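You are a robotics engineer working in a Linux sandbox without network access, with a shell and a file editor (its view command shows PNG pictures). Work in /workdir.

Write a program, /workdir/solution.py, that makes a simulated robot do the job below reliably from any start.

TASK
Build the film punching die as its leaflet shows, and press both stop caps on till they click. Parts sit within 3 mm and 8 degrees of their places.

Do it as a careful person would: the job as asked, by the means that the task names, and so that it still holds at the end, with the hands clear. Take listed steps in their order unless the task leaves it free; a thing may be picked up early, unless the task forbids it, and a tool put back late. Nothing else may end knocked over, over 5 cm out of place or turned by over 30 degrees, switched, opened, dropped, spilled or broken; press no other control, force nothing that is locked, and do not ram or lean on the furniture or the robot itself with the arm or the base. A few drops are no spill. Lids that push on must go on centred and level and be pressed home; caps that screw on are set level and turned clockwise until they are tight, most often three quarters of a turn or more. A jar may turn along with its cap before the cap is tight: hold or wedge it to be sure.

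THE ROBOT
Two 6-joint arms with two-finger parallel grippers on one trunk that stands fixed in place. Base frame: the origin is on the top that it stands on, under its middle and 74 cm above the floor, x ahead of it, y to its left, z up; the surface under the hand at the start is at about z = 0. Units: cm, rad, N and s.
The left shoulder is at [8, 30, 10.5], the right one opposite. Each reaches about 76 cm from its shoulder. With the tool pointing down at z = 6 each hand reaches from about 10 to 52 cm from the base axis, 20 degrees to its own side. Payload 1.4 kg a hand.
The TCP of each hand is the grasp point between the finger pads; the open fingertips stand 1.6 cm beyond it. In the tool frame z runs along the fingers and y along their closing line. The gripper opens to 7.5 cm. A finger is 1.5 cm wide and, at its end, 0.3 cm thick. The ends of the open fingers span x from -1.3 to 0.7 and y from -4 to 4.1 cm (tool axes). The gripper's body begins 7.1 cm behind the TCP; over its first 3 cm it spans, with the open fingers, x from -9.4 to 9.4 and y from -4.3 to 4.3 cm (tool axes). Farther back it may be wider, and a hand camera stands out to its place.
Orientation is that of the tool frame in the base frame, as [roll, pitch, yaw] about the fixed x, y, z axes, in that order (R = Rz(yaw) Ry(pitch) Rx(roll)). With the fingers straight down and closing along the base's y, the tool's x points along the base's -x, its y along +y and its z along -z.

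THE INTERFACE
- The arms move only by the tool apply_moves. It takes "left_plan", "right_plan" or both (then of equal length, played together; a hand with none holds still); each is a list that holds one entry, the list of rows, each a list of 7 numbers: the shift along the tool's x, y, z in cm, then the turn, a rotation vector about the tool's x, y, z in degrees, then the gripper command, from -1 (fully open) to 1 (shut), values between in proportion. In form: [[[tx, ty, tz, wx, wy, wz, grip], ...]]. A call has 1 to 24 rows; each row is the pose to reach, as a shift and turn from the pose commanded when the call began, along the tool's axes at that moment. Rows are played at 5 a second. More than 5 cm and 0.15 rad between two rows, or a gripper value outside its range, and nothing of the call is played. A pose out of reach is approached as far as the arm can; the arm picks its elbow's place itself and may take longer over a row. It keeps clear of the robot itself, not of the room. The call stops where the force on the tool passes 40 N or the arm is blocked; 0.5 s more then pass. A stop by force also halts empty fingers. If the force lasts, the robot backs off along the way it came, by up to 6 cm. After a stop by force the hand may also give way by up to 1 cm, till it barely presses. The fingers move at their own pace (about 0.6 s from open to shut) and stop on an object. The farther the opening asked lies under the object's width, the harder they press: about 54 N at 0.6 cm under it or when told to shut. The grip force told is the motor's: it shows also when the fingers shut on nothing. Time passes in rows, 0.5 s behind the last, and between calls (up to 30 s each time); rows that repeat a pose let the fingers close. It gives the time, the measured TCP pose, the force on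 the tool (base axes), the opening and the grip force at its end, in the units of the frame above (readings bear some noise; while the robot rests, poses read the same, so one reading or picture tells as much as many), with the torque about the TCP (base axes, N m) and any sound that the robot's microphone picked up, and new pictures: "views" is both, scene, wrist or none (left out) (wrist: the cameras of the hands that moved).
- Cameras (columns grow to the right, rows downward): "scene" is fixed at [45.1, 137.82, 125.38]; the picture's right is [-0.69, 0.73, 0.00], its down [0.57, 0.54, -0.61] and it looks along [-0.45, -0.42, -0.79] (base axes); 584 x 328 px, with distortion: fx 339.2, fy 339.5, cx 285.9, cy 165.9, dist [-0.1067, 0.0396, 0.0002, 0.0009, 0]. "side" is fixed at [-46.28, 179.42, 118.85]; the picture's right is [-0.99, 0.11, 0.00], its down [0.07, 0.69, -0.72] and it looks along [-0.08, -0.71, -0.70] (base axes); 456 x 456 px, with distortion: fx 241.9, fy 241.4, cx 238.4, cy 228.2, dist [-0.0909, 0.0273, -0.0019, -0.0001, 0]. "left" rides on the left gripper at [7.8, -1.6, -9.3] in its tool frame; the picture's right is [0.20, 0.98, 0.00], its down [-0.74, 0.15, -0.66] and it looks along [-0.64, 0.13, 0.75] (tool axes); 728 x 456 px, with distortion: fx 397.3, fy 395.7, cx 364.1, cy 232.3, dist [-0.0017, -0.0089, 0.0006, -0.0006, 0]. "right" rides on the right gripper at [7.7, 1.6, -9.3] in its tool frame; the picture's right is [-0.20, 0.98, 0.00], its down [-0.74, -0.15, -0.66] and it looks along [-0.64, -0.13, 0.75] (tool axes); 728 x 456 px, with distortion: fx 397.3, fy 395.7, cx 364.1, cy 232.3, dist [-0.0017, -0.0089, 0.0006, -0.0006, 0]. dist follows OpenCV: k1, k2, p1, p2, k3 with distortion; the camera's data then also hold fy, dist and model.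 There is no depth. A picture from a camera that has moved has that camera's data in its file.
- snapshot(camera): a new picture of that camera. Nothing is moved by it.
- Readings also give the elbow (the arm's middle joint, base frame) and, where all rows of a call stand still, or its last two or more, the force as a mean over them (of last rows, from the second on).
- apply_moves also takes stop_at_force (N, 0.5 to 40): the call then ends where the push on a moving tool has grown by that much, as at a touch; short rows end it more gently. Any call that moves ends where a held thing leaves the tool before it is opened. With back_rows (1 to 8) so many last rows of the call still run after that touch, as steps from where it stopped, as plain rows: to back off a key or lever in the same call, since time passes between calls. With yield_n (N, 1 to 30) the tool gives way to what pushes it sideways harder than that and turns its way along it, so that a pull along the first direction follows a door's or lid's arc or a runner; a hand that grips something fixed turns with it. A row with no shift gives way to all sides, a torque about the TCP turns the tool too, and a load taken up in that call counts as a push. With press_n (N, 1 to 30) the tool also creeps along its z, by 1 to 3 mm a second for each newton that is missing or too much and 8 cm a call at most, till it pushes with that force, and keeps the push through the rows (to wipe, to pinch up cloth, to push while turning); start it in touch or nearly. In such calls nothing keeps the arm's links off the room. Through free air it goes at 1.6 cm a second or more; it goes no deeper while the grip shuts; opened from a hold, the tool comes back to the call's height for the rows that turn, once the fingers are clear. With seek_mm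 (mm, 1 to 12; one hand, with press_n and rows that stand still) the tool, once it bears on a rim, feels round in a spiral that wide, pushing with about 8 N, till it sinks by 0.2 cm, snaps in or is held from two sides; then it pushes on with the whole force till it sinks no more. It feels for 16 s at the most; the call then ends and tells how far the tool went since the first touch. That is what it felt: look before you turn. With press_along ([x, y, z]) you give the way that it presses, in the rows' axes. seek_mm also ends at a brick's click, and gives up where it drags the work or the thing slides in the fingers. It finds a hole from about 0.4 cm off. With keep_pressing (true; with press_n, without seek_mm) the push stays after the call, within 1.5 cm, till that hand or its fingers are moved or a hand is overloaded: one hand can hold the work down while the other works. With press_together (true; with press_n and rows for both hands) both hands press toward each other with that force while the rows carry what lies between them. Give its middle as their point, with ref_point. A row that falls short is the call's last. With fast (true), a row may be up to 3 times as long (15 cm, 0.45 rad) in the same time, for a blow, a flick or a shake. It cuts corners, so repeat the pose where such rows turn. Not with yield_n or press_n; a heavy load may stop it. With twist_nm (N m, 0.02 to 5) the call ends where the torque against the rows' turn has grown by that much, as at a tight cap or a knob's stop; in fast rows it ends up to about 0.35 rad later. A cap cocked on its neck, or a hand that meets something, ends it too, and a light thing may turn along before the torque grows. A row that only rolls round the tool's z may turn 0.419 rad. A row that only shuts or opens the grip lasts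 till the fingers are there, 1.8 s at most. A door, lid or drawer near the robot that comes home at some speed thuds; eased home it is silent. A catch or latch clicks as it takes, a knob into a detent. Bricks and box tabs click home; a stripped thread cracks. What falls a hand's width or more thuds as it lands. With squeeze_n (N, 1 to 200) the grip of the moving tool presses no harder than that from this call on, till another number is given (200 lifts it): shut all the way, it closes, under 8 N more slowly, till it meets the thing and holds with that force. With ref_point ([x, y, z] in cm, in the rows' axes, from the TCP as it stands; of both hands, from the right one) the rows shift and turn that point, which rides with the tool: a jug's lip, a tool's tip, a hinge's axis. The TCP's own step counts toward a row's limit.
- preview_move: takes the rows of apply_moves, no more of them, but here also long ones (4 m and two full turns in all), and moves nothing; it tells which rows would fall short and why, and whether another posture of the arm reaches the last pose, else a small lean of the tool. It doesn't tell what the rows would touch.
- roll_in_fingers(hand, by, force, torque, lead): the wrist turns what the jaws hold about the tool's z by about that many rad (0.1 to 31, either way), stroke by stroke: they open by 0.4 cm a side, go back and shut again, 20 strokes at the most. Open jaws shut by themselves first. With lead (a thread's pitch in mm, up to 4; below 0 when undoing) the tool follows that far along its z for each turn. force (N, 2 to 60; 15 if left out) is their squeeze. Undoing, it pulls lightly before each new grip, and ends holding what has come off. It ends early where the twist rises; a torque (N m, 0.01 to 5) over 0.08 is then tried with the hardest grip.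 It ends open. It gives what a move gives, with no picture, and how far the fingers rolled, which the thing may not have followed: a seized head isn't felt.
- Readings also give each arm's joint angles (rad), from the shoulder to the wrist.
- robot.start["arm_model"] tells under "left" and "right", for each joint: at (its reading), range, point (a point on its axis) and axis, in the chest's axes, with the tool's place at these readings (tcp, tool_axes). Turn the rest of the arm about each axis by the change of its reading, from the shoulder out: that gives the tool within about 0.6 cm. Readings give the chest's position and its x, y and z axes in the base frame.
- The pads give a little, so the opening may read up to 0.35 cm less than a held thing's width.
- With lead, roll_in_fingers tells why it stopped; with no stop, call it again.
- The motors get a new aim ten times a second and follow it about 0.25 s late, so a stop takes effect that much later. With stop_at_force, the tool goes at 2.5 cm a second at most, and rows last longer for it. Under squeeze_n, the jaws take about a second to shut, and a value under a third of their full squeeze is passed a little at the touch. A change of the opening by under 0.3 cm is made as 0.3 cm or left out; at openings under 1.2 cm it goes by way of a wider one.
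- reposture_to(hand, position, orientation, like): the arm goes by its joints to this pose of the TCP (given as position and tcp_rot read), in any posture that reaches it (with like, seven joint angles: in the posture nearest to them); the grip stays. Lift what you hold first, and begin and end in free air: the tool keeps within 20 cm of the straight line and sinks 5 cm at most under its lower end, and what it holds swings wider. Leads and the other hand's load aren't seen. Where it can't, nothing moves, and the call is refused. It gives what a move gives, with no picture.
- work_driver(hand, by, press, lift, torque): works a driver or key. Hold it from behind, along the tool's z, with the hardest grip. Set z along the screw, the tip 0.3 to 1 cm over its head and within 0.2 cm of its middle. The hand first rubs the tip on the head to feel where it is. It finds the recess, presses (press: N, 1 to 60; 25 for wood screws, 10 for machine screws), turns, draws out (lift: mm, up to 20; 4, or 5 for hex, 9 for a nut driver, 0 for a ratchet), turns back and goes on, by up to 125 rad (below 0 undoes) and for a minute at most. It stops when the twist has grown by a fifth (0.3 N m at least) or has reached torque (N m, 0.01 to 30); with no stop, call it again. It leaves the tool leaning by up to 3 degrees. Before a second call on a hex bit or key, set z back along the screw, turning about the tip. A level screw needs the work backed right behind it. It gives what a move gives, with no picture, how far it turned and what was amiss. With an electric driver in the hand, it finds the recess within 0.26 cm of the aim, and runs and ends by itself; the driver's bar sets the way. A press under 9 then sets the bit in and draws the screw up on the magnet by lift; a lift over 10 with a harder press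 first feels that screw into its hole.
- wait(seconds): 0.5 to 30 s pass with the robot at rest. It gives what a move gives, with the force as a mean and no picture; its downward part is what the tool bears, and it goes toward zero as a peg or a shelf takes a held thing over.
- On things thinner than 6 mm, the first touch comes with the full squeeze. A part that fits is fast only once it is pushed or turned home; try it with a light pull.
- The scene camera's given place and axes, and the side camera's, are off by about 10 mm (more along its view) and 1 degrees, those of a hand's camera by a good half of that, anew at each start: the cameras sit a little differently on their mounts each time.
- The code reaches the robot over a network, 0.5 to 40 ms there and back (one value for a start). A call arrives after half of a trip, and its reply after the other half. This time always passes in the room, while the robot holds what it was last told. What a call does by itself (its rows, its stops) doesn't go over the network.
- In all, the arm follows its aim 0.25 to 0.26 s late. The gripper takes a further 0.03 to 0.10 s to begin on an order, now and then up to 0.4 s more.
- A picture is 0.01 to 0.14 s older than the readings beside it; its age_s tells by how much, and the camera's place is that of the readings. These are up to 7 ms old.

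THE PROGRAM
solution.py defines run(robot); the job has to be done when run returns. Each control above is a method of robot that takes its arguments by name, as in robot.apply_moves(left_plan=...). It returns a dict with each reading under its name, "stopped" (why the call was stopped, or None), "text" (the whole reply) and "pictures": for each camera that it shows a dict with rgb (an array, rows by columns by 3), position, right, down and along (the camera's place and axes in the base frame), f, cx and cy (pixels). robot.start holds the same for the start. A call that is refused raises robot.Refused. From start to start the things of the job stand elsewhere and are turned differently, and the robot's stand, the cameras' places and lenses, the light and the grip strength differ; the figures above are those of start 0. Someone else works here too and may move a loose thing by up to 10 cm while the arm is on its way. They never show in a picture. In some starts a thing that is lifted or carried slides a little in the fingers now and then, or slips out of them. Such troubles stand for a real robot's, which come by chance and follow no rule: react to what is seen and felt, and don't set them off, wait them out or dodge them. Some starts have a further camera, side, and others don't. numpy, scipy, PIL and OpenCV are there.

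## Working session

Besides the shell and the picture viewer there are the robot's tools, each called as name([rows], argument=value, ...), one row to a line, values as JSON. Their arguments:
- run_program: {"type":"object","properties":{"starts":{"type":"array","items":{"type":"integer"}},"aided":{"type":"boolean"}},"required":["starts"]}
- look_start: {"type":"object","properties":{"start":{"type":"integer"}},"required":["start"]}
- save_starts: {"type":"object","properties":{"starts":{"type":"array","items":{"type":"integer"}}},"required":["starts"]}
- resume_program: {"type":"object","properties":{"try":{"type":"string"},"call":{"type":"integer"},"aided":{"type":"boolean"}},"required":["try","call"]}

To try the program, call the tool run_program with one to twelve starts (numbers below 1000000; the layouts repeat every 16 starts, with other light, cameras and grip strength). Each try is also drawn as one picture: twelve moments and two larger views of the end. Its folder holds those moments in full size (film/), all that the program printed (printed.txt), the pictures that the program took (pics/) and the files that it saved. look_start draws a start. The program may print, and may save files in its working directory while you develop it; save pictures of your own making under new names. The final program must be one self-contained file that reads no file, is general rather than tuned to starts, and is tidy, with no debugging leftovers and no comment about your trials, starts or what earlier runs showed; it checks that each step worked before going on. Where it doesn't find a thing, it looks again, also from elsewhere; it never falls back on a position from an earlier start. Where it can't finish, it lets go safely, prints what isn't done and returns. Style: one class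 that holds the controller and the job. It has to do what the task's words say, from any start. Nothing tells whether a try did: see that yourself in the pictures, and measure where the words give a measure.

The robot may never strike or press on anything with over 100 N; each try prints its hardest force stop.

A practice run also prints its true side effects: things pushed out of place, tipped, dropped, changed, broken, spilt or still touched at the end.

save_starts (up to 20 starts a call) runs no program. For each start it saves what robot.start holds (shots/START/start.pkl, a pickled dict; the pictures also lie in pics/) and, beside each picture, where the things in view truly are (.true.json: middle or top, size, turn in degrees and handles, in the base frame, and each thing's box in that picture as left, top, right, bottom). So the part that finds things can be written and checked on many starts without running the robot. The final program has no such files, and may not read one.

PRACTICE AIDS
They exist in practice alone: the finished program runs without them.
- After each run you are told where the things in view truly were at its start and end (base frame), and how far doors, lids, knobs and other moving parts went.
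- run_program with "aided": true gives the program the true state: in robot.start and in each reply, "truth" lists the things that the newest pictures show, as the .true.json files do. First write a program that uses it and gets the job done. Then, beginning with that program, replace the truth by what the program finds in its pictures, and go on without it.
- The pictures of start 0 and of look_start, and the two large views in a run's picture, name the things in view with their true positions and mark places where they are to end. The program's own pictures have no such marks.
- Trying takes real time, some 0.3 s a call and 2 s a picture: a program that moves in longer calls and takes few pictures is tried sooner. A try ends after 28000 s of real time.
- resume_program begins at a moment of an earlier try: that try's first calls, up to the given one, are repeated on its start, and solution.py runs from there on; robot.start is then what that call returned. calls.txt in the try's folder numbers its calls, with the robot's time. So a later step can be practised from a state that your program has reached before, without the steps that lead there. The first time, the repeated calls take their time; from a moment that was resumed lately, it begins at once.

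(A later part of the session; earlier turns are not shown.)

run_program(starts=[211,216,217,218,219,220,221,222,223,224,226,230], aided=true)

```text
start 211: the program ran to its end; ended at 917 s after 674 calls; force stops 0; side effects: none; picture: runs/031_start211/film.png
truly, at the start (base frame, cm): black die plate middle [13.2, 2.3, 0.5], turned 140.0 degrees; brass guide plate middle [34.0, 29.7, 0.4], turned 168.0 degrees; red top plate middle [38.5, 11.0, 0.6], turned -90.0 degrees; window punch middle [15.1, 24.4, 1.7], turned -78.0 degrees; yellow die spring middle [46.5, -1.5, 1.9], turned 104.0 degrees; yellow die spring middle [19.6, -16.4, 1.9], turned -93.0 degrees; black stop cap middle [47.7, 15.7, 0.9], turned -6.0 degrees; black stop cap middle [17.2, -9.8, 0.9], turned 20.0 degrees; cracked screen middle [25.5, -29.5, 1.6], turned -87.0 degrees; silver thumb nut middle [28.0, -43.4, 4.9], turned -90.0 degrees; black front bezel middle [28.0, -49.0, 3.8], turned -90.0 degrees; clear cover window middle [28.0, -49.0, 3.2], turned -90.0 degrees; new screen middle [28.0, -49.0, 2.6], turned -90.0 degrees; panel back case middle [28.0, -49.0, 2.9], turned -90.0 degrees; punching die leaflet middle [62.3, 17.1, 13.3], turned -90.0 degrees; display leaflet middle [58.9, -49.0, 13.3], turned -90.0 degrees
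truly, at the end (base frame, cm): black die plate middle [27.5, 10.5, 2.7], turned -90.0 degrees; brass guide plate middle [27.5, 10.5, 3.6], turned -90.0 degrees; red top plate middle [27.5, 10.5, 6.6], turned -90.0 degrees; window punch middle [26.8, 8.6, 4.2], turned -90.0 degrees; yellow die spring middle [27.5, 18.2, 4.1], turned 115.0 degrees; yellow die spring middle [27.5, 2.7, 4.1], turned 46.0 degrees; black stop cap middle [27.5, 18.3, 8.2], turned -65.0 degrees; black stop cap middle [27.5, 2.7, 8.2], turned -175.0 degrees; cracked screen middle [25.5, -29.5, 1.6], turned -87.0 degrees; silver thumb nut middle [28.0, -43.4, 4.9], turned -90.0 degrees; black front bezel middle [28.0, -49.0, 3.8], turned -90.0 degrees; clear cover window middle [28.0, -49.0, 3.2], turned -90.0 degrees; new screen middle [28.0, -49.0, 2.6], turned -90.0 degrees; panel back case middle [28.0, -49.0, 2.9], turned -90.0 degrees; silver thumb nut middle [28.0, -54.6, 4.9], turned -90.0 degrees; yellow plug middle [21.7, 53.5, 0.6], turned 180.0 degrees
The die is built and both caps have clicked.

start 216: the program ran to its end; ended at 928 s after 639 calls; force stops 0; side effects: none; picture: runs/031_start216/film.png
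truly, at the start (base frame, cm): black die plate middle [32.4, 19.5, 0.5], turned 71.0 degrees; brass guide plate middle [13.5, 3.7, 0.4], turned 109.0 degrees; red top plate middle [43.7, 4.1, 0.6], turned -86.0 degrees; window punch middle [43.2, -33.8, 1.7], turned 30.0 degrees; yellow die spring middle [38.7, -20.5, 1.9], turned -87.0 degrees; yellow die spring middle [6.2, -10.1, 1.9], turned -156.0 degrees; black stop cap middle [42.5, -23.3, 0.9], turned 6.0 degrees; cracked screen middle [25.5, -39.5, 1.6], turned -87.0 degrees; red plug middle [34.0, 46.3, 0.6], turned 180.0 degrees; blue plug middle [29.9, 44.3, 0.6], turned -180.0 degrees; yellow plug middle [21.7, 43.5, 0.6], turned 180.0 degrees; black front bezel middle [28.0, -59.0, 3.8], turned -90.0 degrees; new screen middle [28.0, -59.0, 2.6], turned -90.0 degrees; panel back case middle [28.0, -59.0, 2.9], turned -90.0 degrees; display leaflet middle [58.9, -59.0, 13.3], turned -90.0 degrees; punching die leaflet middle [59.6, -0.5, 13.3], turned -93.0 degrees
truly, at the end (base frame, cm): black die plate middle [27.5, 0.4, 2.7], turned -90.0 degrees; brass guide plate middle [27.4, 0.4, 3.6], turned -90.0 degrees; red top plate middle [27.5, 0.5, 6.6], turned -90.0 degrees; window punch middle [26.7, -1.5, 4.2], turned 90.0 degrees; black stop cap middle [27.5, 8.3, 8.2], turned -5.0 degrees; cracked screen middle [25.5, -39.5, 1.6], turned -87.0 degrees; blue plug middle [29.9, 44.3, 0.6], turned -180.0 degrees; yellow plug middle [21.7, 43.5, 0.6], turned 180.0 degrees; green plug middle [17.6, 44.8, 0.6], turned 180.0 degrees; silver thumb nut middle [28.0, -53.4, 4.9], turned -90.0 degrees; black front bezel middle [28.0, -59.0, 3.8], turned -90.0 degrees; clear cover window middle [28.0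, -59.0, 3.2], turned -90.0 degrees; new screen middle [28.0, -59.0, 2.6], turned -90.0 degrees; panel back case middle [28.0, -59.0, 2.9], turned -90.0 degrees; silver thumb nut middle [28.0, -64.6, 4.9], turned -90.0 degrees
Trying again: the guide plate slipped out of the fingers.
The die is built and both caps have clicked.

start 217: the program ran to its end; ended at 1089 s after 709 calls; force stops 0; side effects: none; picture: runs/031_start217/film.png
truly, at the start (base frame, cm): black die plate middle [34.0, 23.4, 0.5], turned -74.0 degrees; brass guide plate middle [18.0, 19.4, 0.4], turned 128.0 degrees; red top plate middle [41.8, 2.8, 0.6], turned -72.0 degrees; window punch middle [38.5, -12.8, 1.7], turned -53.0 degrees; yellow die spring middle [15.6, 5.8, 1.9], turned -165.0 degrees; yellow die spring middle [17.5, -18.1, 1.9], turned 105.0 degrees; black stop cap middle [37.1, -20.7, 0.9], turned -35.0 degrees; cracked screen middle [25.5, -39.5, 1.6], turned -87.0 degrees; red plug middle [34.0, 46.3, 0.6], turned 180.0 degrees; blue plug middle [29.9, 44.3, 0.6], turned -180.0 degrees; yellow plug middle [21.7, 43.5, 0.6], turned 180.0 degrees; silver thumb nut middle [28.0, -53.4, 4.9], turned -90.0 degrees; punching die leaflet middle [59.2, -3.8, 13.3], turned -91.0 degrees; black front bezel middle [28.0, -59.0, 3.8], turned -90.0 degrees; new screen middle [28.0, -59.0, 2.6], turned -90.0 degrees; panel back case middle [28.0, -59.0, 2.9], turned -90.0 degrees
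truly, at the end (base frame, cm): black die plate middle [27.5, 0.5, 2.7], turned -90.0 degrees; brass guide plate middle [27.5, 0.5, 3.6], turned -90.0 degrees; red top plate middle [27.5, 0.5, 6.6], turned 90.0 degrees; window punch middle [26.8, -1.4, 4.2], turned 90.0 degrees; yellow die spring middle [27.4, 8.3, 4.1], turned -120.0 degrees; black stop cap middle [27.5, 8.3, 8.2], turned -24.0 degrees; punching die leaflet middle [59.2, -3.8, 13.3], turned -91.0 degrees; blue plug middle [29.9, 44.3, 0.6], turned -180.0 degrees; yellow plug middle [21.7, 43.5, 0.6], turned 180.0 degrees; black plug middle [25.8, 45.5, 0.6], turned 180.0 degrees; red plug middle [34.0, 46.3, 0.6], turned 180.0 degrees; green plug middle [17.6, 44.8, 0.6], turned 180.0 degrees; cracked screen middle [25.5, -39.5, 1.6], turned -87.0 degrees
Trying again: the cap is not where it was seen.
Trying again: the cap is not where it was seen.
Trying again: the cap is not where it was seen.
aborted

start 218: the program ran to its end; ended at 888 s after 601 calls; force stops 0; side effects: none; picture: runs/031_start218/film.png
truly, at the start (base frame, cm): black die plate middle [36.0, 55.6, 0.5], turned -132.0 degrees; brass guide plate middle [9.2, 49.2, 0.4], turned 42.0 degrees; red top plate middle [40.2, 36.7, 0.6], turned 110.0 degrees; window punch middle [17.6, 16.2, 1.7], turned 128.0 degrees; yellow die spring middle [41.1, 18.5, 1.9], turned 98.0 degrees; yellow die spring middle [9.3, 10.6, 1.9], turned -35.0 degrees; black stop cap middle [38.1, 23.7, 0.9], turned -128.0 degrees; black front bezel middle [28.0, -29.0, 3.8], turned -90.0 degrees; new screen middle [28.0, -29.0, 2.6], turned -90.0 degrees; display leaflet middle [58.9, -29.0, 13.3], turned -90.0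 degrees; punching die leaflet middle [61.0, 32.5, 13.3], turned -92.0 degrees; scrap tray middle [31.5, -49.0, 1.1], turned -90.0 degrees; cracked screen middle [25.5, -9.5, 1.6], turned -87.0 degrees
truly, at the end (base frame, cm): black die plate middle [27.5, 30.5, 2.7], turned -90.0 degrees; brass guide plate middle [27.5, 30.5, 3.6], turned -90.0 degrees; red top plate middle [27.5, 30.5, 6.6], turned 90.0 degrees; window punch middle [26.8, 28.6, 4.2], turned -90.0 degrees; black stop cap middle [27.5, 22.7, 8.2], turned -41.0 degrees; black stop cap middle [27.5, 38.3, 8.2], turned -42.0 degrees; silver thumb nut middle [28.0, -34.6, 4.9], turned -90.0 degrees; black front bezel middle [28.0, -29.0, 3.8], turned -90.0 degrees; new screen middle [28.0, -29.0, 2.6], turned -90.0 degrees; cracked screen middle [25.5, -9.5, 1.6], turned -87.0 degrees; scrap tray middle [31.5, -49.0, 1.1], turned -90.0 degrees; display leaflet middle [58.9, -29.0, 13.3], turned -90.0 degrees; punching die leaflet middle [61.0, 32.5, 13.3], turned -92.0 degrees
Trying again: the die plate slipped out of the fingers.
Trying again: the cap is not where it was seen.
The die is built and both caps have clicked.

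start 219: the program ran to its end; ended at 893 s after 657 calls; force stops 0; side effects: none; picture: runs/031_start219/film.png
truly, at the start (base frame, cm): black die plate middle [41.7, 30.2, 0.5], turned -116.0 degrees; brass guide plate middle [13.8, 7.7, 0.4], turned -4.0 degrees; red top plate middle [29.2, 39.7, 0.6], turned 93.0 degrees; window punch middle [33.1, 25.2, 1.7], turned -44.0 degrees; square punch middle [8.5, 0.8, 1.7], turned 80.0 degrees; yellow die spring middle [15.8, 18.4, 1.9], turned 55.0 degrees; yellow die spring middle [18.8, -2.4, 1.9], turned -11.0 degrees; black stop cap middle [9.3, -10.9, 0.9], turned -86.0 degrees; black stop cap middle [45.2, 15.0, 0.9], turned 93.0 degrees; cracked screen middle [25.5, -29.5, 1.6], turned -87.0 degrees; silver thumb nut middle [28.0, -43.4, 4.9], turned -90.0 degrees; black front bezel middle [28.0, -49.0, 3.8], turned -90.0 degrees; clear cover window middle [28.0, -49.0, 3.2], turned -90.0 degrees; new screen middle [28.0, -49.0, 2.6], turned -90.0 degrees; panel back case middle [28.0, -49.0, 2.9], turned -90.0 degrees; display leaflet middle [58.9, -49.0, 13.3], turned -90.0 degrees
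truly, at the end (base frame, cm): black die plate middle [27.5, 10.5, 2.7], turned -90.0 degrees; brass guide plate middle [27.5, 10.5, 3.6], turned -90.0 degrees; red top plate middle [27.5, 10.5, 6.6], turned 90.0 degrees; window punch middle [26.8, 8.6, 4.2], turned -90.0 degrees; square punch middle [27.3, 11.8, 4.2], turned -90.0 degrees; yellow die spring middle [27.4, 18.3, 4.1], turned 67.0 degrees; yellow die spring middle [27.5, 2.8, 4.1], turned 66.0 degrees; black stop cap middle [27.5, 2.7, 8.2], turned 4.0 degrees; black stop cap middle [27.5, 18.3, 8.2], turned 33.0 degrees; cracked screen middle [25.5, -29.5, 1.6], turned -87.0 degrees; silver thumb nut middle [28.0, -43.4, 4.9], turned -90.0 degrees; black front bezel middle [28.0, -49.0, 3.8], turned -90.0 degrees; clear cover window middle [28.0, -49.0, 3.2], turned -90.0 degrees; new screen middle [28.0, -49.0, 2.6], turned -90.0 degrees; panel back case middle [28.0, -49.0, 2.9], turned -90.0 degrees; silver thumb nut middle [28.0, -54.6, 4.9], turned -90.0 degrees
Trying again: the guide plate slipped out of the fingers.
Trying again: the spring is not where it was seen.
The die is built and both caps have clicked.

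start 220: the program ran to its end; ended at 787 s after 563 calls; force stops 0; side effects: none; picture: runs/031_start220/film.png
truly, at the start (base frame, cm): black die plate middle [9.7, 47.1, 0.5], turned 48.0 degrees; brass guide plate middle [26.7, 53.2, 0.4], turned 174.0 degrees; red top plate middle [36.3, 21.0, 0.6], turned -90.0 degrees; window punch middle [52.6, 5.1, 1.7], turned 48.0 degrees; square punch middle [15.1, 14.8, 1.7], turned -51.0 degrees; pilot punch middle [44.3, -3.9, 1.7], turned -37.0 degrees; yellow die spring middle [45.6, 11.6, 1.9], turned -87.0 degrees; yellow die spring middle [8.5, 10.3, 1.9], turned 99.0 degrees; black stop cap middle [36.9, 43.6, 0.9], turned -56.0 degrees; black stop cap middle [36.0, 33.3, 0.9], turned 103.0 degrees; black front bezel middle [28.0, -29.0, 3.8], turned -90.0 degrees; silver thumb nut middle [28.0, -34.6, 4.9], turned -90.0 degrees; clear cover window middle [28.0, -29.0, 3.2], turned -90.0 degrees; new screen middle [28.0, -29.0, 2.6], turned -90.0 degrees; panel back case middle [28.0, -29.0, 2.9], turned -90.0 degrees; display leaflet middle [58.9, -29.0, 13.3], turned -90.0 degrees
truly, at the end (base frame, cm): black die plate middle [27.5, 30.5, 2.7], turned -90.0 degrees; brass guide plate middle [27.5, 30.5, 3.6], turned -90.0 degrees; red top plate middle [27.5, 30.5, 6.6], turned 90.0 degrees; window punch middle [26.8, 28.6, 4.2], turned 90.0 degrees; square punch middle [27.3, 31.9, 4.2], turned -90.0 degrees; pilot punch middle [28.4, 33.8, 4.2], turned -175.0 degrees; yellow die spring middle [27.4, 38.3, 4.1], turned 122.0 degrees; yellow die spring middle [27.5, 22.8, 4.1], turned 82.0 degrees; black stop cap middle [27.5, 22.7, 8.2], turned -162.0 degrees;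 black stop cap middle [27.5, 38.3, 8.2], turned 163.0 degrees; silver thumb nut middle [28.0, -34.6, 4.9], turned -90.0 degrees; black front bezel middle [28.0, -29.0, 3.8], turned -90.0 degrees; clear cover window middle [28.0, -29.0, 3.2], turned -90.0 degrees; new screen middle [28.0, -29.0, 2.6], turned -90.0 degrees; panel back case middle [28.0, -29.0, 2.9], turned -90.0 degrees; scrap tray middle [31.5, -49.0, 1.1], turned -90.0 degrees
Trying again: the hand does not get to its place.
The die is built and both caps have clicked.

start 221: the program ran to its end; ended at 980 s after 667 calls; force stops 0; side effects: none; picture: runs/031_start221/film.png
truly, at the start (base frame, cm): black die plate middle [40.8, 20.7, 0.5], turned 128.0 degrees; brass guide plate middle [20.4, 31.9, 0.4], turned 172.0 degrees; red top plate middle [41.4, -11.6, 0.6], turned 97.0 degrees; yellow die spring middle [44.9, 2.4, 1.9], turned 91.0 degrees; yellow die spring middle [36.6, 6.3, 1.9], turned -160.0 degrees; cracked screen middle [25.5, -29.5, 1.6], turned -87.0 degrees; silver thumb nut middle [28.0, -43.4, 4.9], turned -90.0 degrees; black front bezel middle [28.0, -49.0, 3.8], turned -90.0 degrees; new screen middle [28.0, -49.0, 2.6], turned -90.0 degrees; panel back case middle [28.0, -49.0, 2.9], turned -90.0 degrees; display leaflet middle [58.9, -49.0, 13.3], turned -90.0 degrees; punching die leaflet middle [58.8, 9.5, 13.3], turned -87.0 degrees; scrap tray middle [31.5, -69.0, 1.1], turned -90.0 degrees
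truly, at the end (base frame, cm): black die plate middle [27.4, 10.4, 2.7], turned -90.0 degrees; brass guide plate middle [27.4, 10.4, 3.6], turned -90.0 degrees; red top plate middle [27.5, 10.5, 6.6], turned 90.0 degrees; black stop cap middle [27.5, 18.3, 8.2], turned -99.0 degrees; cracked screen middle [25.5, -29.5, 1.6], turned -87.0 degrees; silver thumb nut middle [28.0, -43.4, 4.9], turned -90.0 degrees; black front bezel middle [28.0, -49.0, 3.8], turned -90.0 degrees; clear cover window middle [28.0, -49.0, 3.2], turned -90.0 degrees; new screen middle [28.0, -49.0, 2.6], turned -90.0 degrees; panel back case middle [28.0, -49.0, 2.9], turned -90.0 degrees; blue plug middle [29.9, 54.3, 0.6], turned -180.0 degrees; red plug middle [34.0, 56.3, 0.6], turned 180.0 degrees; display leaflet middle [58.9, -49.0, 13.3], turned -90.0 degrees; punching die leaflet middle [58.8, 9.5, 13.3], turned -87.0 degrees
Trying again: the die plate slipped out of the fingers.
Trying again: the guide plate slipped out of the fingers.
Trying again: the spring is not where it was seen.
The die is built and both caps have clicked.

start 222: the program ran to its end; ended at 966 s after 711 calls; force stops 0; side effects: none; picture: runs/031_start222/film.png
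truly, at the start (base frame, cm): black die plate middle [40.1, 15.8, 0.5], turned 85.0 degrees; brass guide plate middle [12.3, 11.3, 0.4], turned 82.0 degrees; red top plate middle [23.7, 23.4, 0.6], turned 83.0 degrees; window punch middle [43.3, -8.5, 1.7], turned -115.0 degrees; yellow die spring middle [13.1, 0.9, 1.9], turned -25.0 degrees; yellow die spring middle [19.5, -11.2, 1.9], turned 160.0 degrees; black stop cap middle [44.0, -17.2, 0.9], turned 133.0 degrees; cracked screen middle [25.5, -39.5, 1.6], turned -87.0 degrees; red plug middle [34.0, 46.3, 0.6], turned 180.0 degrees; silver thumb nut middle [28.0, -53.4, 4.9], turned -90.0 degrees; black front bezel middle [28.0, -59.0, 3.8], turned -90.0 degrees; clear cover window middle [28.0, -59.0, 3.2], turned -90.0 degrees; new screen middle [28.0, -59.0, 2.6], turned -90.0 degrees; panel back case middle [28.0, -59.0, 2.9], turned -90.0 degrees; punching die leaflet middle [61.1, -1.9, 13.3], turned -95.0 degrees; display leaflet middle [58.9, -59.0, 13.3], turned -90.0 degrees
truly, at the end (base frame, cm): black die plate middle [27.5, 0.4, 2.7], turned -90.0 degrees; brass guide plate middle [27.4, 0.4, 3.6], turned -90.0 degrees; red top plate middle [27.5, 0.5, 6.6], turned 90.0 degrees; window punch middle [26.8, -1.5, 4.2], turned -90.0 degrees; black stop cap middle [27.5, -7.3, 8.2], turned 134.0 degrees; cracked screen middle [25.5, -39.5, 1.6], turned -87.0 degrees; silver thumb nut middle [28.0, -53.4, 4.9], turned -90.0 degrees; black front bezel middle [28.0, -59.0, 3.8], turned -90.0 degrees; clear cover window middle [28.0, -59.0, 3.2], turned -90.0 degrees; new screen middle [28.0, -59.0, 2.6], turned -90.0 degrees; panel back case middle [28.0, -59.0, 2.9], turned -90.0 degrees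; silver thumb nut middle [28.0, -64.6, 4.9], turned -90.0 degrees
Trying again: the guide plate is not where it was seen.
Trying again: the hand does not get to its place.
The die is built and both caps have clicked.

start 223: the program ran to its end; ended at 1127 s after 880 calls; force stops 0; side effects: none; picture: runs/031_start223/film.png
truly, at the start (base frame, cm): black die plate middle [8.8, 14.6, 0.5], turned -2.0 degrees; brass guide plate middle [28.1, 31.2, 0.4], turned -45.0 degrees; red top plate middle [39.0, 11.5, 0.6], turned -89.0 degrees; window punch middle [44.8, -9.9, 1.7], turned 39.0 degrees; square punch middle [39.6, -10.6, 1.7], turned 173.0 degrees; yellow die spring middle [45.0, 12.1, 1.9], turned 90.0 degrees; yellow die spring middle [13.9, 6.0, 1.9], turned 44.0 degrees; black stop cap middle [39.7, -4.7, 0.9], turned -168.0 degrees; black stop cap middle [45.2, 0.5, 0.9], turned -24.0 degrees; cracked screen middle [25.5, -29.5, 1.6], turned -87.0 degrees; silver thumb nut middle [28.0, -43.4, 4.9], turned -90.0 degrees; black front bezel middle [28.0, -49.0, 3.8], turned -90.0 degrees; clear cover window middle [28.0, -49.0, 3.2], turned -90.0 degrees; new screen middle [28.0, -49.0, 2.6], turned -90.0 degrees; panel back case middle [28.0, -49.0, 2.9], turned -90.0 degrees; display leaflet middle [58.9, -49.0, 13.3], turned -90.0 degrees
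truly, at the end (base frame, cm): black die plate middle [27.5, 10.5, 2.7], turned -90.0 degrees; brass guide plate middle [27.5, 10.5, 3.6], turned -90.0 degrees; red top plate middle [27.5, 10.5, 6.6], turned -90.0 degrees; window punch middle [26.8, 8.5, 4.2], turned 90.0 degrees; yellow die spring middle [27.4, 2.7, 4.1], turned -83.0 degrees; yellow die spring middle [27.4, 18.3, 4.1], turned -46.0 degrees; black stop cap middle [27.5, 2.7, 8.2], turned 57.0 degrees; black stop cap middle [27.5, 18.3, 8.2], turned -85.0 degrees; cracked screen middle [25.5, -29.5, 1.6], turned -87.0 degrees; silver thumb nut middle [28.0, -43.4, 4.9], turned -90.0 degrees; black front bezel middle [28.0, -49.0, 3.8], turned -90.0 degrees; clear cover window middle [28.0, -49.0, 3.2], turned -90.0 degrees; new screen middle [28.0, -49.0, 2.6], turned -90.0 degrees; panel back case middle [28.0, -49.0, 2.9], turned -90.0 degrees; silver thumb nut middle [28.0, -54.6, 4.9], turned -90.0 degrees; blue plug middle [29.9, 54.3, 0.6], turned -180.0 degrees
Trying again: the hand does not get to its place.
Trying again: the window punch does not go in.
The die is built and both caps have clicked.

start 224: the program ran to its end; ended at 786 s after 681 calls; force stops 0; side effects: none; picture: runs/031_start224/film.png
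truly, at the start (base frame, cm): black die plate middle [34.2, 64.0, 0.5], turned 168.0 degrees; brass guide plate middle [10.4, 52.2, 0.4], turned 57.0 degrees; red top plate middle [40.8, 29.3, 0.6], turned 58.0 degrees; window punch middle [40.3, 52.3, 1.7], turned 51.0 degrees; yellow die spring middle [13.7, 26.8, 1.9], turned -72.0 degrees; black stop cap middle [48.5, 12.4, 0.9], turned 107.0 degrees; black stop cap middle [39.5, 10.8, 0.9], turned -126.0 degrees; scrap tray middle [31.5, -39.0, 1.1], turned -90.0 degrees; black front bezel middle [28.0, -19.0, 3.8], turned -90.0 degrees; new screen middle [28.0, -19.0, 2.6], turned -90.0 degrees; panel back case middle [28.0, -19.0, 2.9], turned -90.0 degrees; display leaflet middle [58.9, -19.0, 13.3], turned -90.0 degrees; punching die leaflet middle [61.6, 36.2, 13.3], turned -88.0 degrees; cracked screen middle [25.5, 0.5, 1.6], turned -87.0 degrees
truly, at the end (base frame, cm): black die plate middle [27.5, 40.5, 2.7], turned -90.0 degrees; brass guide plate middle [27.5, 40.5, 3.6], turned -90.0 degrees; red top plate middle [27.5, 40.5, 6.6], turned 90.0 degrees; window punch middle [26.8, 38.6, 4.2], turned -90.0 degrees; yellow die spring middle [27.4, 32.7, 4.1], turned 23.0 degrees; black stop cap middle [27.5, 32.7, 8.2], turned 63.0 degrees; black stop cap middle [27.5, 48.3, 8.2], turned -35.0 degrees; black front bezel middle [28.0, -19.0, 3.8], turned -90.0 degrees; new screen middle [28.0, -19.0, 2.6], turned -90.0 degrees; panel back case middle [28.0, -19.0, 2.9], turned -90.0 degrees; scrap tray middle [31.5, -39.0, 1.1], turned -90.0 degrees; display leaflet middle [58.9, -19.0, 13.3], turned -90.0 degrees; cracked screen middle [25.5, 0.5, 1.6], turned -87.0 degrees; punching die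 leaflet middle [61.6, 36.2, 13.3], turned -88.0 degrees
The die is built and both caps have clicked.

start 226: the program ran to its end; ended at 744 s after 571 calls; force stops 0; side effects: none; picture: runs/031_start226/film.png
truly, at the start (base frame, cm): black die plate middle [36.4, 55.6, 0.5], turned 81.0 degrees; brass guide plate middle [15.8, 46.7, 0.4], turned 17.0 degrees; red top plate middle [38.5, 33.1, 0.6], turned -88.0 degrees; window punch middle [38.3, 19.4, 1.7], turned -102.0 degrees; yellow die spring middle [48.3, 23.4, 1.9], turned -82.0 degrees; black stop cap middle [42.9, 20.6, 0.9], turned -64.0 degrees; black front bezel middle [28.0, -29.0, 3.8], turned -90.0 degrees; display leaflet middle [58.9, -29.0, 13.3], turned -90.0 degrees; punching die leaflet middle [62.2, 37.5, 13.3], turned -90.0 degrees; scrap tray middle [31.5, -49.0, 1.1], turned -90.0 degrees; cracked screen middle [25.5, -9.5, 1.6], turned -87.0 degrees
truly, at the end (base frame, cm): black die plate middle [27.5, 30.5, 2.7], turned -90.0 degrees; brass guide plate middle [27.5, 30.5, 3.6], turned -90.0 degrees; red top plate middle [27.5, 30.5, 6.6], turned -90.0 degrees; window punch middle [26.7, 28.5, 4.2], turned 90.0 degrees; black stop cap middle [27.5, 22.7, 8.2], turned 133.0 degrees; silver thumb nut middle [28.0, -34.6, 4.9], turned -90.0 degrees; black front bezel middle [28.0, -29.0, 3.8], turned -90.0 degrees; cracked screen middle [25.5, -9.5, 1.6], turned -87.0 degrees; scrap tray middle [31.5, -49.0, 1.1], turned -90.0 degrees; display leaflet middle [58.9, -29.0, 13.3], turned -90.0 degrees; punching die leaflet middle [62.2, 37.5, 13.3], turned -90.0 degrees
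The die is built and both caps have clicked.

start 230: the program ran to its end; ended at 1182 s after 835 calls; force stops 2, the hardest at 48 N; side effects: pd top is still touched; picture: runs/031_start230/film.png
truly, at the start (base frame, cm): black die plate middle [38.8, 36.4, 0.5], turned 89.0 degrees; brass guide plate middle [21.8, 41.4, 0.4], turned 65.0 degrees; red top plate middle [41.8, 12.4, 0.6], turned -75.0 degrees; window punch middle [10.3, 1.1, 1.7], turned 43.0 degrees; yellow die spring middle [33.7, 9.8, 1.9], turned 46.0 degrees; yellow die spring middle [5.9, 13.2, 1.9], turned 15.0 degrees; black stop cap middle [38.0, 25.1, 0.9], turned 64.0 degrees; black stop cap middle [47.1, -7.3, 0.9], turned -12.0 degrees; silver thumb nut middle [28.0, -33.4, 4.9], turned -90.0 degrees; black front bezel middle [28.0, -39.0, 3.8], turned -90.0 degrees; new screen middle [28.0, -39.0, 2.6], turned -90.0 degrees; panel back case middle [28.0, -39.0, 2.9], turned -90.0 degrees; silver thumb nut middle [28.0, -44.6, 4.9], turned -90.0 degrees; cracked screen middle [25.5, -19.5, 1.6], turned -87.0 degrees; punching die leaflet middle [60.1, 24.2, 13.3], turned -96.0 degrees; display leaflet middle [58.9, -39.0, 13.3], turned -90.0 degrees
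truly, at the end (base frame, cm): black die plate middle [27.5, 20.5, 2.7], turned -90.0 degrees; brass guide plate middle [27.5, 20.5, 3.6], turned -90.0 degrees; red top plate middle [27.5, 20.6, 6.6], turned -90.0 degrees; window punch middle [26.8, 18.6, 4.2], turned 90.0 degrees; yellow die spring middle [27.5, 12.8, 4.1], turned -16.0 degrees; black stop cap middle [27.5, 12.7, 8.3], turned 74.0 degrees; silver thumb nut middle [28.0, -44.6, 4.9], turned -90.0 degrees; silver thumb nut middle [28.0, -33.4, 4.9], turned -90.0 degrees; black front bezel middle [28.0, -39.0, 3.8], turned -90.0 degrees; clear cover window middle [28.0, -39.0, 3.2], turned -90.0 degrees; new screen middle [28.0, -39.0, 2.6], turned -90.0 degrees; panel back case middle [28.0, -39.0, 2.9], turned -90.0 degrees; cracked screen middle [25.5, -19.5, 1.6], turned -87.0 degrees; display leaflet middle [58.9, -39.0, 13.3], turned -90.0 degrees; scrap tray middle [31.5, -59.0, 1.1], turned -90.0 degrees; punching die leaflet middle [61.7, 26.2, 13.3], turned -96.0 degrees
Trying again: the window punch is not where it was seen.
Trying again: the cap is not on its seat.
Trying again: the lying cap is not where it was seen.
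aborted
```

```bash
cd /workdir; python3 sm.py 031 | cut -c1-900
```

```text
031_start211  0:Lt1h-.11 1:Rt1h-.12 2:Lp-0.3t1h.01 3:Lp-0.1t6h-.02 4:L(.03)t1h.06 5:Rs(-.14)L(.31)t1h.02 6:Lp-0.1(.08)t2h.04 7:Lp-0.1(-.14)t1h-.21 8:Rp-0.1(.15)t1h.06 9:Lt1h-.04 10:L(-.21)t1h-.07 11:R(.20)t1h.05 [674] END t=917 real 833
031_start216  0:Rt2h.03 1:Rt1h-.15 2:Lt1h.01 3:Ls {177 heard: thud}  {177 stopped in row 9 (left hand): the held thing left the tool}  <177 guide plate slipped out of the fingers>  SEARCH@178 LsLt3h.02 4:L(.11)t1h.03 5:L(-.23)t1h-.01 6:R(.03)t1h.02 7:L(.40)t1h.03 8:R(.02)t1h.1 9:Lp0.1t1h-.01 10:L(-.17)t1h-.02 11:R(.04)t1h.1 [639] END t=928 real 823
031_start217  0:Rt1h.04 1:Rt1h.07 2:Lt1h-.0 3:Lsp-0.1Lt1h-.01 4:R(.18)t1h.07 5:Rs(.19)L(.40)t1h.02 6:R(-.12)t1h.05 7:L(.26)t1h-.01 8:R(.11)t1h-.01 9:Rt1h-.04 10:L <538 cap is not where it was seen> R(-.12)t1h-.03 11: SEARCH@586 R <620 cap is not where it was seen>  SEARCH@622 R <670 cap is not where it was seen>  SEARCH@672 R <709 cap is not where it was seen>  [709] END t=1089 real 883
031_start218  0:Lt1h-.05 1:Lt1h-.01 2:L {127 stopped in row 9 (left hand): the held thing left the tool}  <127 die plate slipped out of the fingers>  SEARCH@128 Lp-0.3t1h.03 3:Lt1h.03 4:L(.04)t1h.05 5:Lp0.3(-.09)t1h-.02 6:L(.10)t2h-.04 7:L(-.03)t1h-.0 8:L(.24)t1h-.01 9:Lt1h.06 10:L <481 cap is not where it was seen> Lp-0.3(.15)t1h.01 11: SEARCH@528 L(.01)t2h.07 [601] END t=888 real 748
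031_start219  0:Lt1h-.01 1:Rt1h-.13 2:Lt1h.01 3:L {171 stopped in row 14 (left hand): the held thing left the tool}  <171 guide plate slipped out of the fingers>  SEARCH@172 Lt1h.04 4:L(.10)t1h.09 5:Lsp-0.3(.14)L(.02)t1h-.02 6:L(-.06)t2h-.0 7:L(.04)t1h.12 8:L <472 spring is not where it was seen>  SEARCH@474 L(.07)t1h.02 9:Lt1h.04 10:L(-.18)t1h.09 11:R(.25)t1h-.09 [657] END t=894 real 765
031_start220  0:Lt1h-.02 1:Lt1h-.02 2:Lt1h.02 3:Lt1h.03 4:Lp-0.1(.05)t1h.06 5:L(.06)t1h-.03 6:Lp0.3 <300 hand does not get to its place> Lp0.3(-.09)t1h-.05 7:L(-.01)t1h-.02 8:L(.17)t1h-.01 9:Lt1h-.05 10:L(.00)t1h.08 11:L(.05)t1h.03 [563] END t=788 real 688
031_start221  0:Lt1h.01 1:Rt1h-.14 2:LsL {159 heard: thud}  {159 stopped in row 7 (left hand): the held thing left the tool}  <159 die plate slipped out of the fingers>  SEARCH@160 Lt1h.0 3:Lp-0.3 {221 stopped in row 23 (left hand): the held thing left the tool}  <221 guide plate slipped out of the fingers>  SEARCH@223 Lt1h.03 4:L(.28)t2h.02 5:L(.22)t1h-.05 6:Rp0.1(-.12)t1h-.05 7:L <422 spring is not where it was seen> L(.16)t1h-.04 8: SEARCH@466 L(-.09)t1h.06 9:Rp0.3t1h.33 TAMP@566 h.1 10:L(.09)t1h-.09 11:R(-.03)t1h-.02 [667] END t=980 real 864
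031_start222  0:Rt1h.06 1:Rt1h-.07 2:Lt1h-.02 3:LsL <194 guide plate is not where it was seen>  SEARCH@196 L {215 left hand out of reach, approached as far as the arm can: row 1 (row 1}  {216 left hand out of reach, approached as far as the arm can: row 1 (row 1}  {217 left hand out of reach, approached as far as the arm can: row 1 (row 1}  <217 hand does not get to its place> Lsp-0.1Lt1h-.01 4:L(-.07)t1h.13 5:Rs(-.03)L(.42)t1h.08 6:Rp0.1(-.27)t1h-.01 7:L(.19)t1h.1 8:R(.11)t1h-.02 9:Lt1h-.03 10:R(-.29)t1h.03 11:R(.04)t1h.05 [711] END t=966 real 834
031_start223  0:Lt1h-.03 1:Rt3h-.1 2:L {142 left hand out of reach, approached as far as the arm can: row 1 (row 1}  {143 left hand out of reach, approached as far as the arm can: row 1 (row 1}  {144 left hand out of reach, approached as far as the arm can: row 1 (row 1}  <144 hand does not get to its place> Lt1h.01 3:Lt1h.01 4:L(.12)t2h.04 5:Rs(-.11)L(.19)t4h.02 6:Rp-0.1(.08) <592 window punch does not go in>  PUT@594 Rp0.1(.02)t2h-.06 7:L(.19)t1h-.04 8:L(-.06)t1h-.11 9:Lt1h-.01 10:L(.02)t1h.0 11:R(-.25)t1h-.03 [880] END t=1127 real 1124
031_start224  0:Lt1h.01 1:Lt2h.0 2:Lt1h.04 3:Lt1h.03 4:L(-.08)t1h.04 5:L(.07)t1h-.02 6:L(.08)t2h-.05 7:Lp-0.3(.13)t1h.01 8:L(.13)t1h.04 9:Lt1h-.01 10:L(.06)t1h-.05 11:L(-.04)t1h.11 [681] END t=786 real 707
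031_start226  0:Lt1h-.06 1:Lt1h-.02 2:Lt1h.02 3:Lt1h.04 4:Lp-0.1(.40)t2h-.03 5:Lp-0.5t1h-.44 6:L(-.03)t1h-.03 7:L(-.08)t1h-.02 8:L(.11)t1h-.0 9:Lt1h-.01 10:L(-.01)t1h.01 11:L(.27)t1h.03 [571] END t=744 real 672
031_start230  0:Lt1h-.05 1:Lt1h-.05 2:Lt1h.02 3:Lt1h.04 4:L(.27)t1h.06 5:Lsp0.5(-.05)L(.20)t2h-.02 6:L <333 window punch is not where it was seen>  SEARCH@335 L(.71)t3h-.02 7:L(.06)t1h.03 8:L(.30)t1h.12 9:Lt7h.55 TAMP@623 h.1 10:L(-.12)t1h.02 11:Lp-0.5 {697 the left forearm leant on something, up to 5 N}  {698 the left forearm leant on something, up to 5 N}  {701 the left forearm leant on something, up to 7 N} (.11)t1 {734 heard: pop}  {736 stopped in row 14 (left hand): the force on the tool passed its limit } h.09 TAMP@741  {746 stopped in row 22 (left hand): the force on the tool passed its limit } h.21 TAMP@753 hNONE <766 cap is not on its seat>  SEARCH@766 Lsp-0.3 <792 lying cap is not where it was seen>  SEARCH@794 Lsp-0.6 <835 upturned cap is not where it was seen>  [835] END t=1182 real 1098
```

```bash
cd /workdir; grep -v -E ">> stopped.*: force|CHECKP" runs/031_start217/log.txt | sed -n '/STEP 10/,$p' | awk '/fit cap/{c++; if(c>2) next} !/fit cap/{c=0} 1' | grep -v -E "offset|fit guide|fit top|fit base|fit die" | cut -c1-220; grep THINGS runs/031_start217/log.txt | head -1
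```

```text
[530] STEP 10 cap t=768 real 667
[533] PLAN cap [33.05  2.51] left cost 7.4 pitch 0.00 grasp 0 112 
[536]    fit cap (-0.06 -0.18 -0.01|0.0 -0.0 -0.0) 0.83/26
[538]    fit cap (0.00 0.00 0.00|0.0 0.0 0.0) 0.00/0
[538] SETBACK the cap is not where it was seen
[544] PLAN cap [ 36.24 -20.91] right cost 4.8 pitch 0.00 grasp 152 160 
[547]    fit cap (-0.04 -0.03 -0.21|-0.0 0.0 -0.0) 0.86/67
[549]    fit cap (0.02 -0.08 -0.17|-0.0 0.0 -0.0) 0.87/67
[553]   press 9 dz -0.12 F [0.7 0.2 0.8]
[557]    fit cap (0.05 -0.16 -0.00|-0.0 0.0 -0.0) 0.87/67
[560] PICKED width 1.90 hold (-0.17 0.00 -0.02|0.0 -0.1 0.0)
[563]    fit cap (0.02 -0.05 -0.00|0.0 0.0 -0.0) 0.73/67
[563]    fit cap (0.02 -0.05 -0.00|0.0 0.3 -0.0) 0.73/67
[567]    fit cap (0.02 -0.05 0.00|0.0 0.0 -0.0) 0.72/67
[567]    fit cap (0.02 -0.05 0.00|0.0 0.3 -0.0) 0.72/67
[570]    fit cap (0.02 -0.05 -0.00|0.0 0.0 -0.0) 0.72/67
[570]    fit cap (0.02 -0.05 -0.00|0.0 0.4 -0.0) 0.72/67
[574]    fit cap (0.02 -0.05 0.00|0.0 0.0 -0.0) 0.74/67
[574]    fit cap (0.02 -0.05 0.00|0.0 0.3 -0.0) 0.74/67
[577]   press 10 dz -1.04 F [-3.  -3.6 -1.1]
[578]    fit cap (0.02 -0.05 -0.00|0.0 0.0 -0.0) 0.72/67
[578]    fit cap (0.02 -0.05 -0.00|0.0 0.1 -0.0) 0.72/67
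[578] ENTERED
[579]    >> heard: snap
[580]   press 20 dz -0.02 F [ 0.5 -0.4  0.9]
[581]    fit cap (-0.04 -0.06 0.00|0.0 -0.0 0.0) 0.56/67
[581]    fit cap (-0.00 -0.05 -0.00|0.1 -3.7 -0.0) 0.66/64
[584]    fit cap (-0.01 0.02 -0.03|-0.0 -0.1 -0.0) 0.85/67
[584] HEIGHT cap -0.03 TRUE [27.5, 8.3, 8.2] yaw -24.0 tilt 0
[586] STEP 11 cap t=850 real 729
[586] SEARCH cap 0
[599] CHANGES [array([24.04, -6.55,  2.17]), array([26.53, -9.92,  0.  ])]
[604] IDENTIFIED [24.04 -6.55  2.17] nothing TRUE [33.2, 2.6, 0.9] yaw -24.0 tilt 0
[611] IDENTIFIED [26.53 -9.92  0.  ] nothing TRUE [33.2, 2.6, 0.9] yaw -24.0 tilt 0
[611] THINGS [('cap', 'loose', [33.2, 2.5])]
[613] PLAN cap [33.15  2.46] right cost 7.2 pitch 0.00 grasp 0 160 
[617]    fit cap (-0.06 0.04 -0.08|0.0 0.0 0.0) 0.76/19
[620]    fit cap (0.00 0.00 0.00|0.0 0.0 0.0) 0.00/0
[620] SETBACK the cap is not where it was seen
[622] SEARCH cap 1
[649] CHANGES [array([28.4 , -9.44,  0.  ]), array([30.07,  8.5 ,  2.2 ])]
[655] IDENTIFIED [28.4  -9.44  0.  ] nothing 
[661] IDENTIFIED [30.07  8.5   2.2 ] nothing TRUE [27.5, 8.3, 8.2] yaw -24.0 tilt 0
[661] THINGS [('cap', 'loose', [33.2, 2.4])]
[664] PLAN cap [33.18  2.43] right cost 7.6 pitch 0.00 grasp 0 176 
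[667]    fit cap (-0.15 0.08 -0.09|0.0 0.0 -0.0) 0.73/18
[667]    fit cap (-0.80 0.07 -0.21|-0.0 0.0 -0.0) 0.70/18
[670] SETBACK the cap is not where it was seen
[672] SEARCH cap 2
[700] CHANGES []
[700] THINGS [('cap', 'loose', [33.2, 2.4])]
[702] PLAN cap [33.24  2.42] right cost 8.0 pitch 0.00 grasp 0 72 
[706]    fit cap (-0.18 0.10 -0.14|0.0 0.0 -0.0) 0.78/19
[709]    fit cap (0.00 0.00 0.00|0.0 0.0 0.0) 0.00/0
[709] SETBACK the cap is not where it was seen
[709] END t=1089 real 883
[28] THINGS [('guide plate', 'loose', [18.3, 19.6]), ('top plate', 'loose', [41.7, 2.5]), ('rack', 'fixed', [25.8, -19.9]), ('die plate', 'loose', [34.4, 23.4]), ('base', 'fixed', [27.3, 0.5]), ('dowel', 'loose', [23.2, -17.5]), ('dowel', 'loose', [23.1, -22.3]), ('window punch', 'loose', [38.0, -13.1]), ('square punch', 'loose', [20.9, -0.5]), ('pilot punch', 'loose', [17.6, -11.9]), ('cap', 'loose', [33.1, 2.5]), ('cap', 'loose', [36.2, -20.9]), ('spring', 'loose', [15.5, 6.1]), ('spring', 'loose', [16.8, -17.8])]
```

```bash
cd /workdir; W=170 ./lg 031_start230 | sed -n '/STEP 9/,$p'
```

```text
[509] STEP 9 top plate t=713 real 657
[511] PLAN top plate [42.82 12.11] left cost 3.4 pitch 0.00 grasp 0 0 
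[525] PICKED width 4.79 hold (0.08 0.00 -0.13|0.0 -0.0 0.0)
[528]   offset [ 0.13 -0.    3.53] hold (0.11 0.05 -0.12|0.0 -0.0 -0.3) TRUE [27.5, 20.6, 10.0] yaw -90.0 tilt 1
[530]   offset [0.09 0.03 3.15] hold (0.11 0.05 -0.12|0.0 -0.0 -0.3) TRUE [27.5, 20.6, 9.6] yaw -90.0 tilt 0
[533]   offset [ 0.02 -0.03  2.82] hold (0.11 0.05 -0.12|0.0 -0.0 -0.3) TRUE [27.5, 20.8, 9.2] yaw -90.0 tilt 0
[535]   press 10 dz 0.22 F [-2.4  1.7 -0.3]
[536]   offset [ 0.   -0.02  2.62] hold (0.11 0.05 -0.12|-0.0 0.0 -0.2) TRUE [27.5, 20.8, 9.1] yaw -90.0 tilt 1
[541]   offset [-0.07  0.08  3.34] hold (0.11 0.05 -0.13|-0.0 0.1 -0.2) TRUE [27.6, 20.8, 9.8] yaw -90.0 tilt 0
[545]   offset [-0.12  0.05  2.91] hold (0.11 0.05 -0.13|-0.0 0.1 -0.2) TRUE [27.5, 20.9, 9.3] yaw -90.0 tilt 0
[547]   press 10 dz 0.14 F [-1.3  1.1  0.1]
[548]   offset [-0.16 -0.02  2.67] hold (0.13 0.05 -0.13|-0.0 0.1 -0.2) TRUE [27.4, 21.0, 9.1] yaw -90.0 tilt 0
[553]   offset [-0.01  0.05  3.28] hold (0.12 0.05 -0.13|-0.0 0.1 -0.2) TRUE [27.5, 20.8, 9.7] yaw -90.0 tilt 0
[557]   offset [-0.14 -0.13  2.93] hold (0.13 0.05 -0.13|-0.0 0.1 -0.2) TRUE [27.3, 20.9, 9.3] yaw -90.0 tilt 0
[561]   offset [-0.    0.    2.97] hold (0.12 0.05 -0.12|-0.0 0.1 -0.2) TRUE [27.5, 20.9, 9.3] yaw -90.0 tilt 0
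[563]   press 10 dz 0.17 F [-2.1  2.4  0.3]
[564]   offset [0.08 0.08 2.79] hold (0.13 0.05 -0.12|-0.0 0.1 -0.1) TRUE [27.5, 20.8, 9.1] yaw -90.0 tilt 1
[569]   offset [-0.29  0.07  3.3 ] hold (0.14 0.05 -0.13|-0.0 0.2 -0.1) TRUE [27.5, 21.1, 9.6] yaw -90.0 tilt 0
[573]   offset [-0.24 -0.09  2.94] hold (0.14 0.05 -0.13|-0.0 0.2 -0.1) TRUE [27.4, 21.1, 9.2] yaw -90.0 tilt 0
[575]   press 10 dz 0.15 F [-0.3  0.9  0.5]
[576]   offset [-0.27 -0.11  2.76] hold (0.15 0.05 -0.13|-0.0 0.3 -0.1) TRUE [27.3, 21.1, 9.1] yaw -90.0 tilt 1
[581]   offset [-0.14  0.07  3.35] hold (0.15 0.05 -0.13|-0.0 0.3 -0.1) TRUE [27.5, 20.9, 9.7] yaw -90.0 tilt 0
[585]   offset [-0.27 -0.05  2.97] hold (0.15 0.05 -0.13|-0.0 0.3 -0.1) TRUE [27.4, 21.0, 9.3] yaw -90.0 tilt 0
[587]   press 10 dz 0.02 F [-0.1 -0.2  0.6]
[588]   offset [-0.28  0.06  2.65] hold (0.15 0.06 -0.12|-0.0 0.2 -0.0) TRUE [27.5, 21.1, 9.1] yaw -90.0 tilt 1
[592]   offset [-0.05 -0.01  3.32] hold (0.15 0.05 -0.13|-0.0 0.3 -0.1) TRUE [27.4, 20.8, 9.7] yaw -90.0 tilt 0
[596]   offset [-0.14 -0.21  2.98] hold (0.15 0.05 -0.13|-0.0 0.3 -0.1) TRUE [27.3, 20.9, 9.4] yaw -90.0 tilt 0
[600]   offset [ 0.01 -0.02  3.07] hold (0.15 0.05 -0.13|-0.0 0.3 -0.1) TRUE [27.4, 20.7, 9.4] yaw -90.0 tilt 0
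[602]   press 10 dz 0.06 F [-2.9  0.9 -1.1]
[603]   offset [-0.14 -0.09  2.65] hold (0.17 0.05 -0.13|-0.0 0.4 -0.0) TRUE [27.4, 20.9, 9.1] yaw -90.0 tilt 1
[607]   offset [0.13 0.06 3.3 ] hold (0.17 0.05 -0.13|-0.0 0.4 -0.0) TRUE [27.5, 20.6, 9.7] yaw -90.0 tilt 1
[611]   offset [ 0.08 -0.16  2.93] hold (0.17 0.05 -0.13|-0.0 0.4 -0.0) TRUE [27.3, 20.7, 9.3] yaw -90.0 tilt 1
[613]   offset [ 0.15 -0.03  2.98] hold (0.17 0.05 -0.13|-0.0 0.4 0.0) TRUE [27.4, 20.6, 9.4] yaw -90.0 tilt 0
[615]   press 10 dz -2.41 F [0.4 0.3 0.2]
[616]   offset [0.4  0.12 0.42] hold (0.17 0.06 -0.11|-0.0 0.3 0.1) TRUE [27.5, 20.5, 6.6] yaw -90.0 tilt 0
[616] ENTERED
[619]   press 10 dz 0.42 F [-1.5  0.5 -0.4]
[620]   offset [0.26 0.09 0.45] hold (0.17 0.06 -0.12|-0.0 0.3 0.1) TRUE [27.5, 20.5, 6.6] yaw -90.0 tilt 0
[623] HEIGHT top plate 0.55 TRUE [27.5, 20.5, 6.6] yaw -90.0 tilt 0
[623] TAMP
[632]   press 15 dz 0.54 F [-3.2  0.7  0.1]
[635] HEIGHT top plate 0.1 TRUE [27.5, 20.5, 6.6] yaw -90.0 tilt 0
[637] STEP 10 cap t=845 real 780
[639] PLAN cap [38.91 24.89] left cost 3.1 pitch 0.00 grasp 48 16 
[649]   press 9 dz -0.12 F [-0.2 -0.4  0.4]
[657] PICKED width 1.88 hold (0.12 -0.00 -0.01|-0.0 0.3 -0.0)
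[660]   offset [ 0.04 -0.08  2.48] hold (0.11 0.06 -0.01|-0.0 0.3 0.0) TRUE [27.5, 28.3, 10.6] yaw 3.0 tilt 0
[664]   offset [-0.07 -0.03  1.74] hold (0.12 0.06 -0.01|-0.0 0.3 0.0) TRUE [27.4, 28.3, 9.9] yaw 3.0 tilt 0
[668]   offset [-0.1   0.09  1.34] hold (0.11 0.06 -0.01|-0.0 0.3 0.0) TRUE [27.4, 28.5, 9.5] yaw 4.0 tilt 0
[672]   offset [0.08 0.06 1.47] hold (0.12 0.06 -0.01|-0.0 0.3 0.0) TRUE [27.6, 28.4, 9.6] yaw 3.0 tilt 0
[675]   press 10 dz -0.89 F [-0.6 -0.6  1.2]
[676]   offset [-0.03 -0.09  0.15] hold (0.12 0.06 -0.01|-0.0 0.3 0.0) TRUE [27.5, 28.3, 8.3] yaw 3.0 tilt 1
[676] ENTERED
[677]    >> heard: snap
[678]   press 20 dz -0.00 F [-2.4  1.2 -0.4]
[679]   offset [ 0.03 -0.06  0.01] hold (0.11 0.06 -0.01|-0.0 0.4 0.0) TRUE [27.5, 28.3, 8.2] yaw 3.0 tilt 0
[682] HEIGHT cap 0.02 TRUE [27.5, 28.3, 8.2] yaw 3.0 tilt 0
[684] STEP 11 cap t=907 real 829
[689] PLAN cap [47.62 -7.96] left cost 8.4 pitch -0.55 grasp 46 118 
[697]    >> the left forearm leant on something, up to 5 N
[698]    >> the left forearm leant on something, up to 5 N
[701]    >> the left forearm leant on something, up to 7 N
[702]   press 9 dz 0.11 F [11.3 -4.1 -0.2]
[711] PICKED width 1.91 hold (0.33 -0.00 0.03|0.0 0.1 -0.0)
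[715]   offset [0.15 0.15 2.2 ] hold (0.34 0.07 0.04|0.0 0.1 0.0) TRUE [27.6, 12.9, 10.4] yaw 122.0 tilt 1
[719]   offset [ 0.06 -0.02  1.74] hold (0.34 0.07 0.04|0.0 0.1 0.0) TRUE [27.5, 12.7, 9.9] yaw 122.0 tilt 1
[723]   offset [ 0.   -0.12  1.44] hold (0.35 0.07 0.04|0.0 0.1 0.0) TRUE [27.5, 12.6, 9.6] yaw 121.0 tilt 1
[727]   offset [ 0.07 -0.12  1.58] hold (0.35 0.07 0.04|0.0 0.1 0.0) TRUE [27.5, 12.6, 9.8] yaw 122.0 tilt 0
[729]   press 10 dz -1.04 F [-0.5  0.1 -0.8]
[730]   offset [ 0.08 -0.05  0.09] hold (0.35 0.07 0.04|-0.0 0.1 -0.0) TRUE [27.5, 12.7, 8.3] yaw 121.0 tilt 0
[730] ENTERED
[731]   press 20 dz 0.04 F [-2.1  1.5 -0.2]
[732]   offset [ 0.12 -0.02  0.1 ] hold (0.35 0.07 0.04|-0.0 -0.0 -0.0) TRUE [27.5, 12.7, 8.3] yaw 121.0 tilt 0
[733]    >> heard: snap
[734]    >> heard: pop
[734]   press 30 dz -0.17 F [-1.   0.6  0.2]
[735]   offset [0.23 0.06 0.02] hold (0.32 0.08 0.02|-0.0 -0.0 -0.0) TRUE [27.5, 12.7, 8.3] yaw 119.0 tilt 0
[736]    >> stopped in row 14 (left hand): the force on the tool passed its limit at 46 N (the readings are from after the stop)
[736]   press 39 dz -0.24 F [-0.5  2.2  2.2]
[737]   offset [ 0.31  0.08 -0.02] hold (0.31 0.08 0.01|-0.0 0.0 -0.0) TRUE [27.5, 12.7, 8.3] yaw 119.0 tilt 1
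[741] HEIGHT cap 0.09 TRUE [27.5, 12.7, 8.3] yaw 121.0 tilt 0
[741] TAMP
[746]    >> stopped in row 22 (left hand): the force on the tool passed its limit at 48 N (the readings are from after the stop)
[749]   press 39 dz -5.77 F [3.2 3.9 3.1]
[753] HEIGHT cap 0.21 TRUE [27.5, 12.7, 8.3] yaw 108.0 tilt 0
[753] TAMP
[760]   press 39 dz -1.83 F [3.  2.1 3.1]
[763] HEIGHT cap None TRUE [27.5, 12.8, 8.3] yaw 76.0 tilt 6
[766] SETBACK the cap is not on its seat
[766] SEARCH cap 0
[776] CHANGES [array([54.3 , 47.14,  0.  ]), array([31.23, 12.74,  2.23]), array([32.08, 22.16,  2.23]), array([31.39, 27.26,  2.23]), array([28.79,  6.94,  0.  ])]
[783] IDENTIFIED [54.3  47.14  0.  ] lying cap [55.43 47.44] 89 TRUE [27.5, 12.7, 8.3] yaw 74.0 tilt 0
[787] PLAN lying cap [55.43 47.44] left cost 15.2 pitch -0.35 grasp 10 10 STAGE [20.   50.39] lying cap
[792] SETBACK the lying cap is not where it was seen
[794] SEARCH cap 1
[824] CHANGES [array([25.63, 12.29,  2.2 ]), array([31.59, 27.6 ,  2.2 ]), array([30.84, 11.78,  2.2 ])]
[829] IDENTIFIED [25.63 12.29  2.2 ] upturned cap [27.67 12.34] 0 TRUE [27.5, 12.7, 8.3] yaw 74.0 tilt 0
[831] PLAN upturned cap [27.67 12.34] left cost 10.2 pitch -0.62 grasp 89 5 STAGE [40.78 39.94] lying cap
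[835] SETBACK the upturned cap is not where it was seen
[835] END t=1182 real 1098
```

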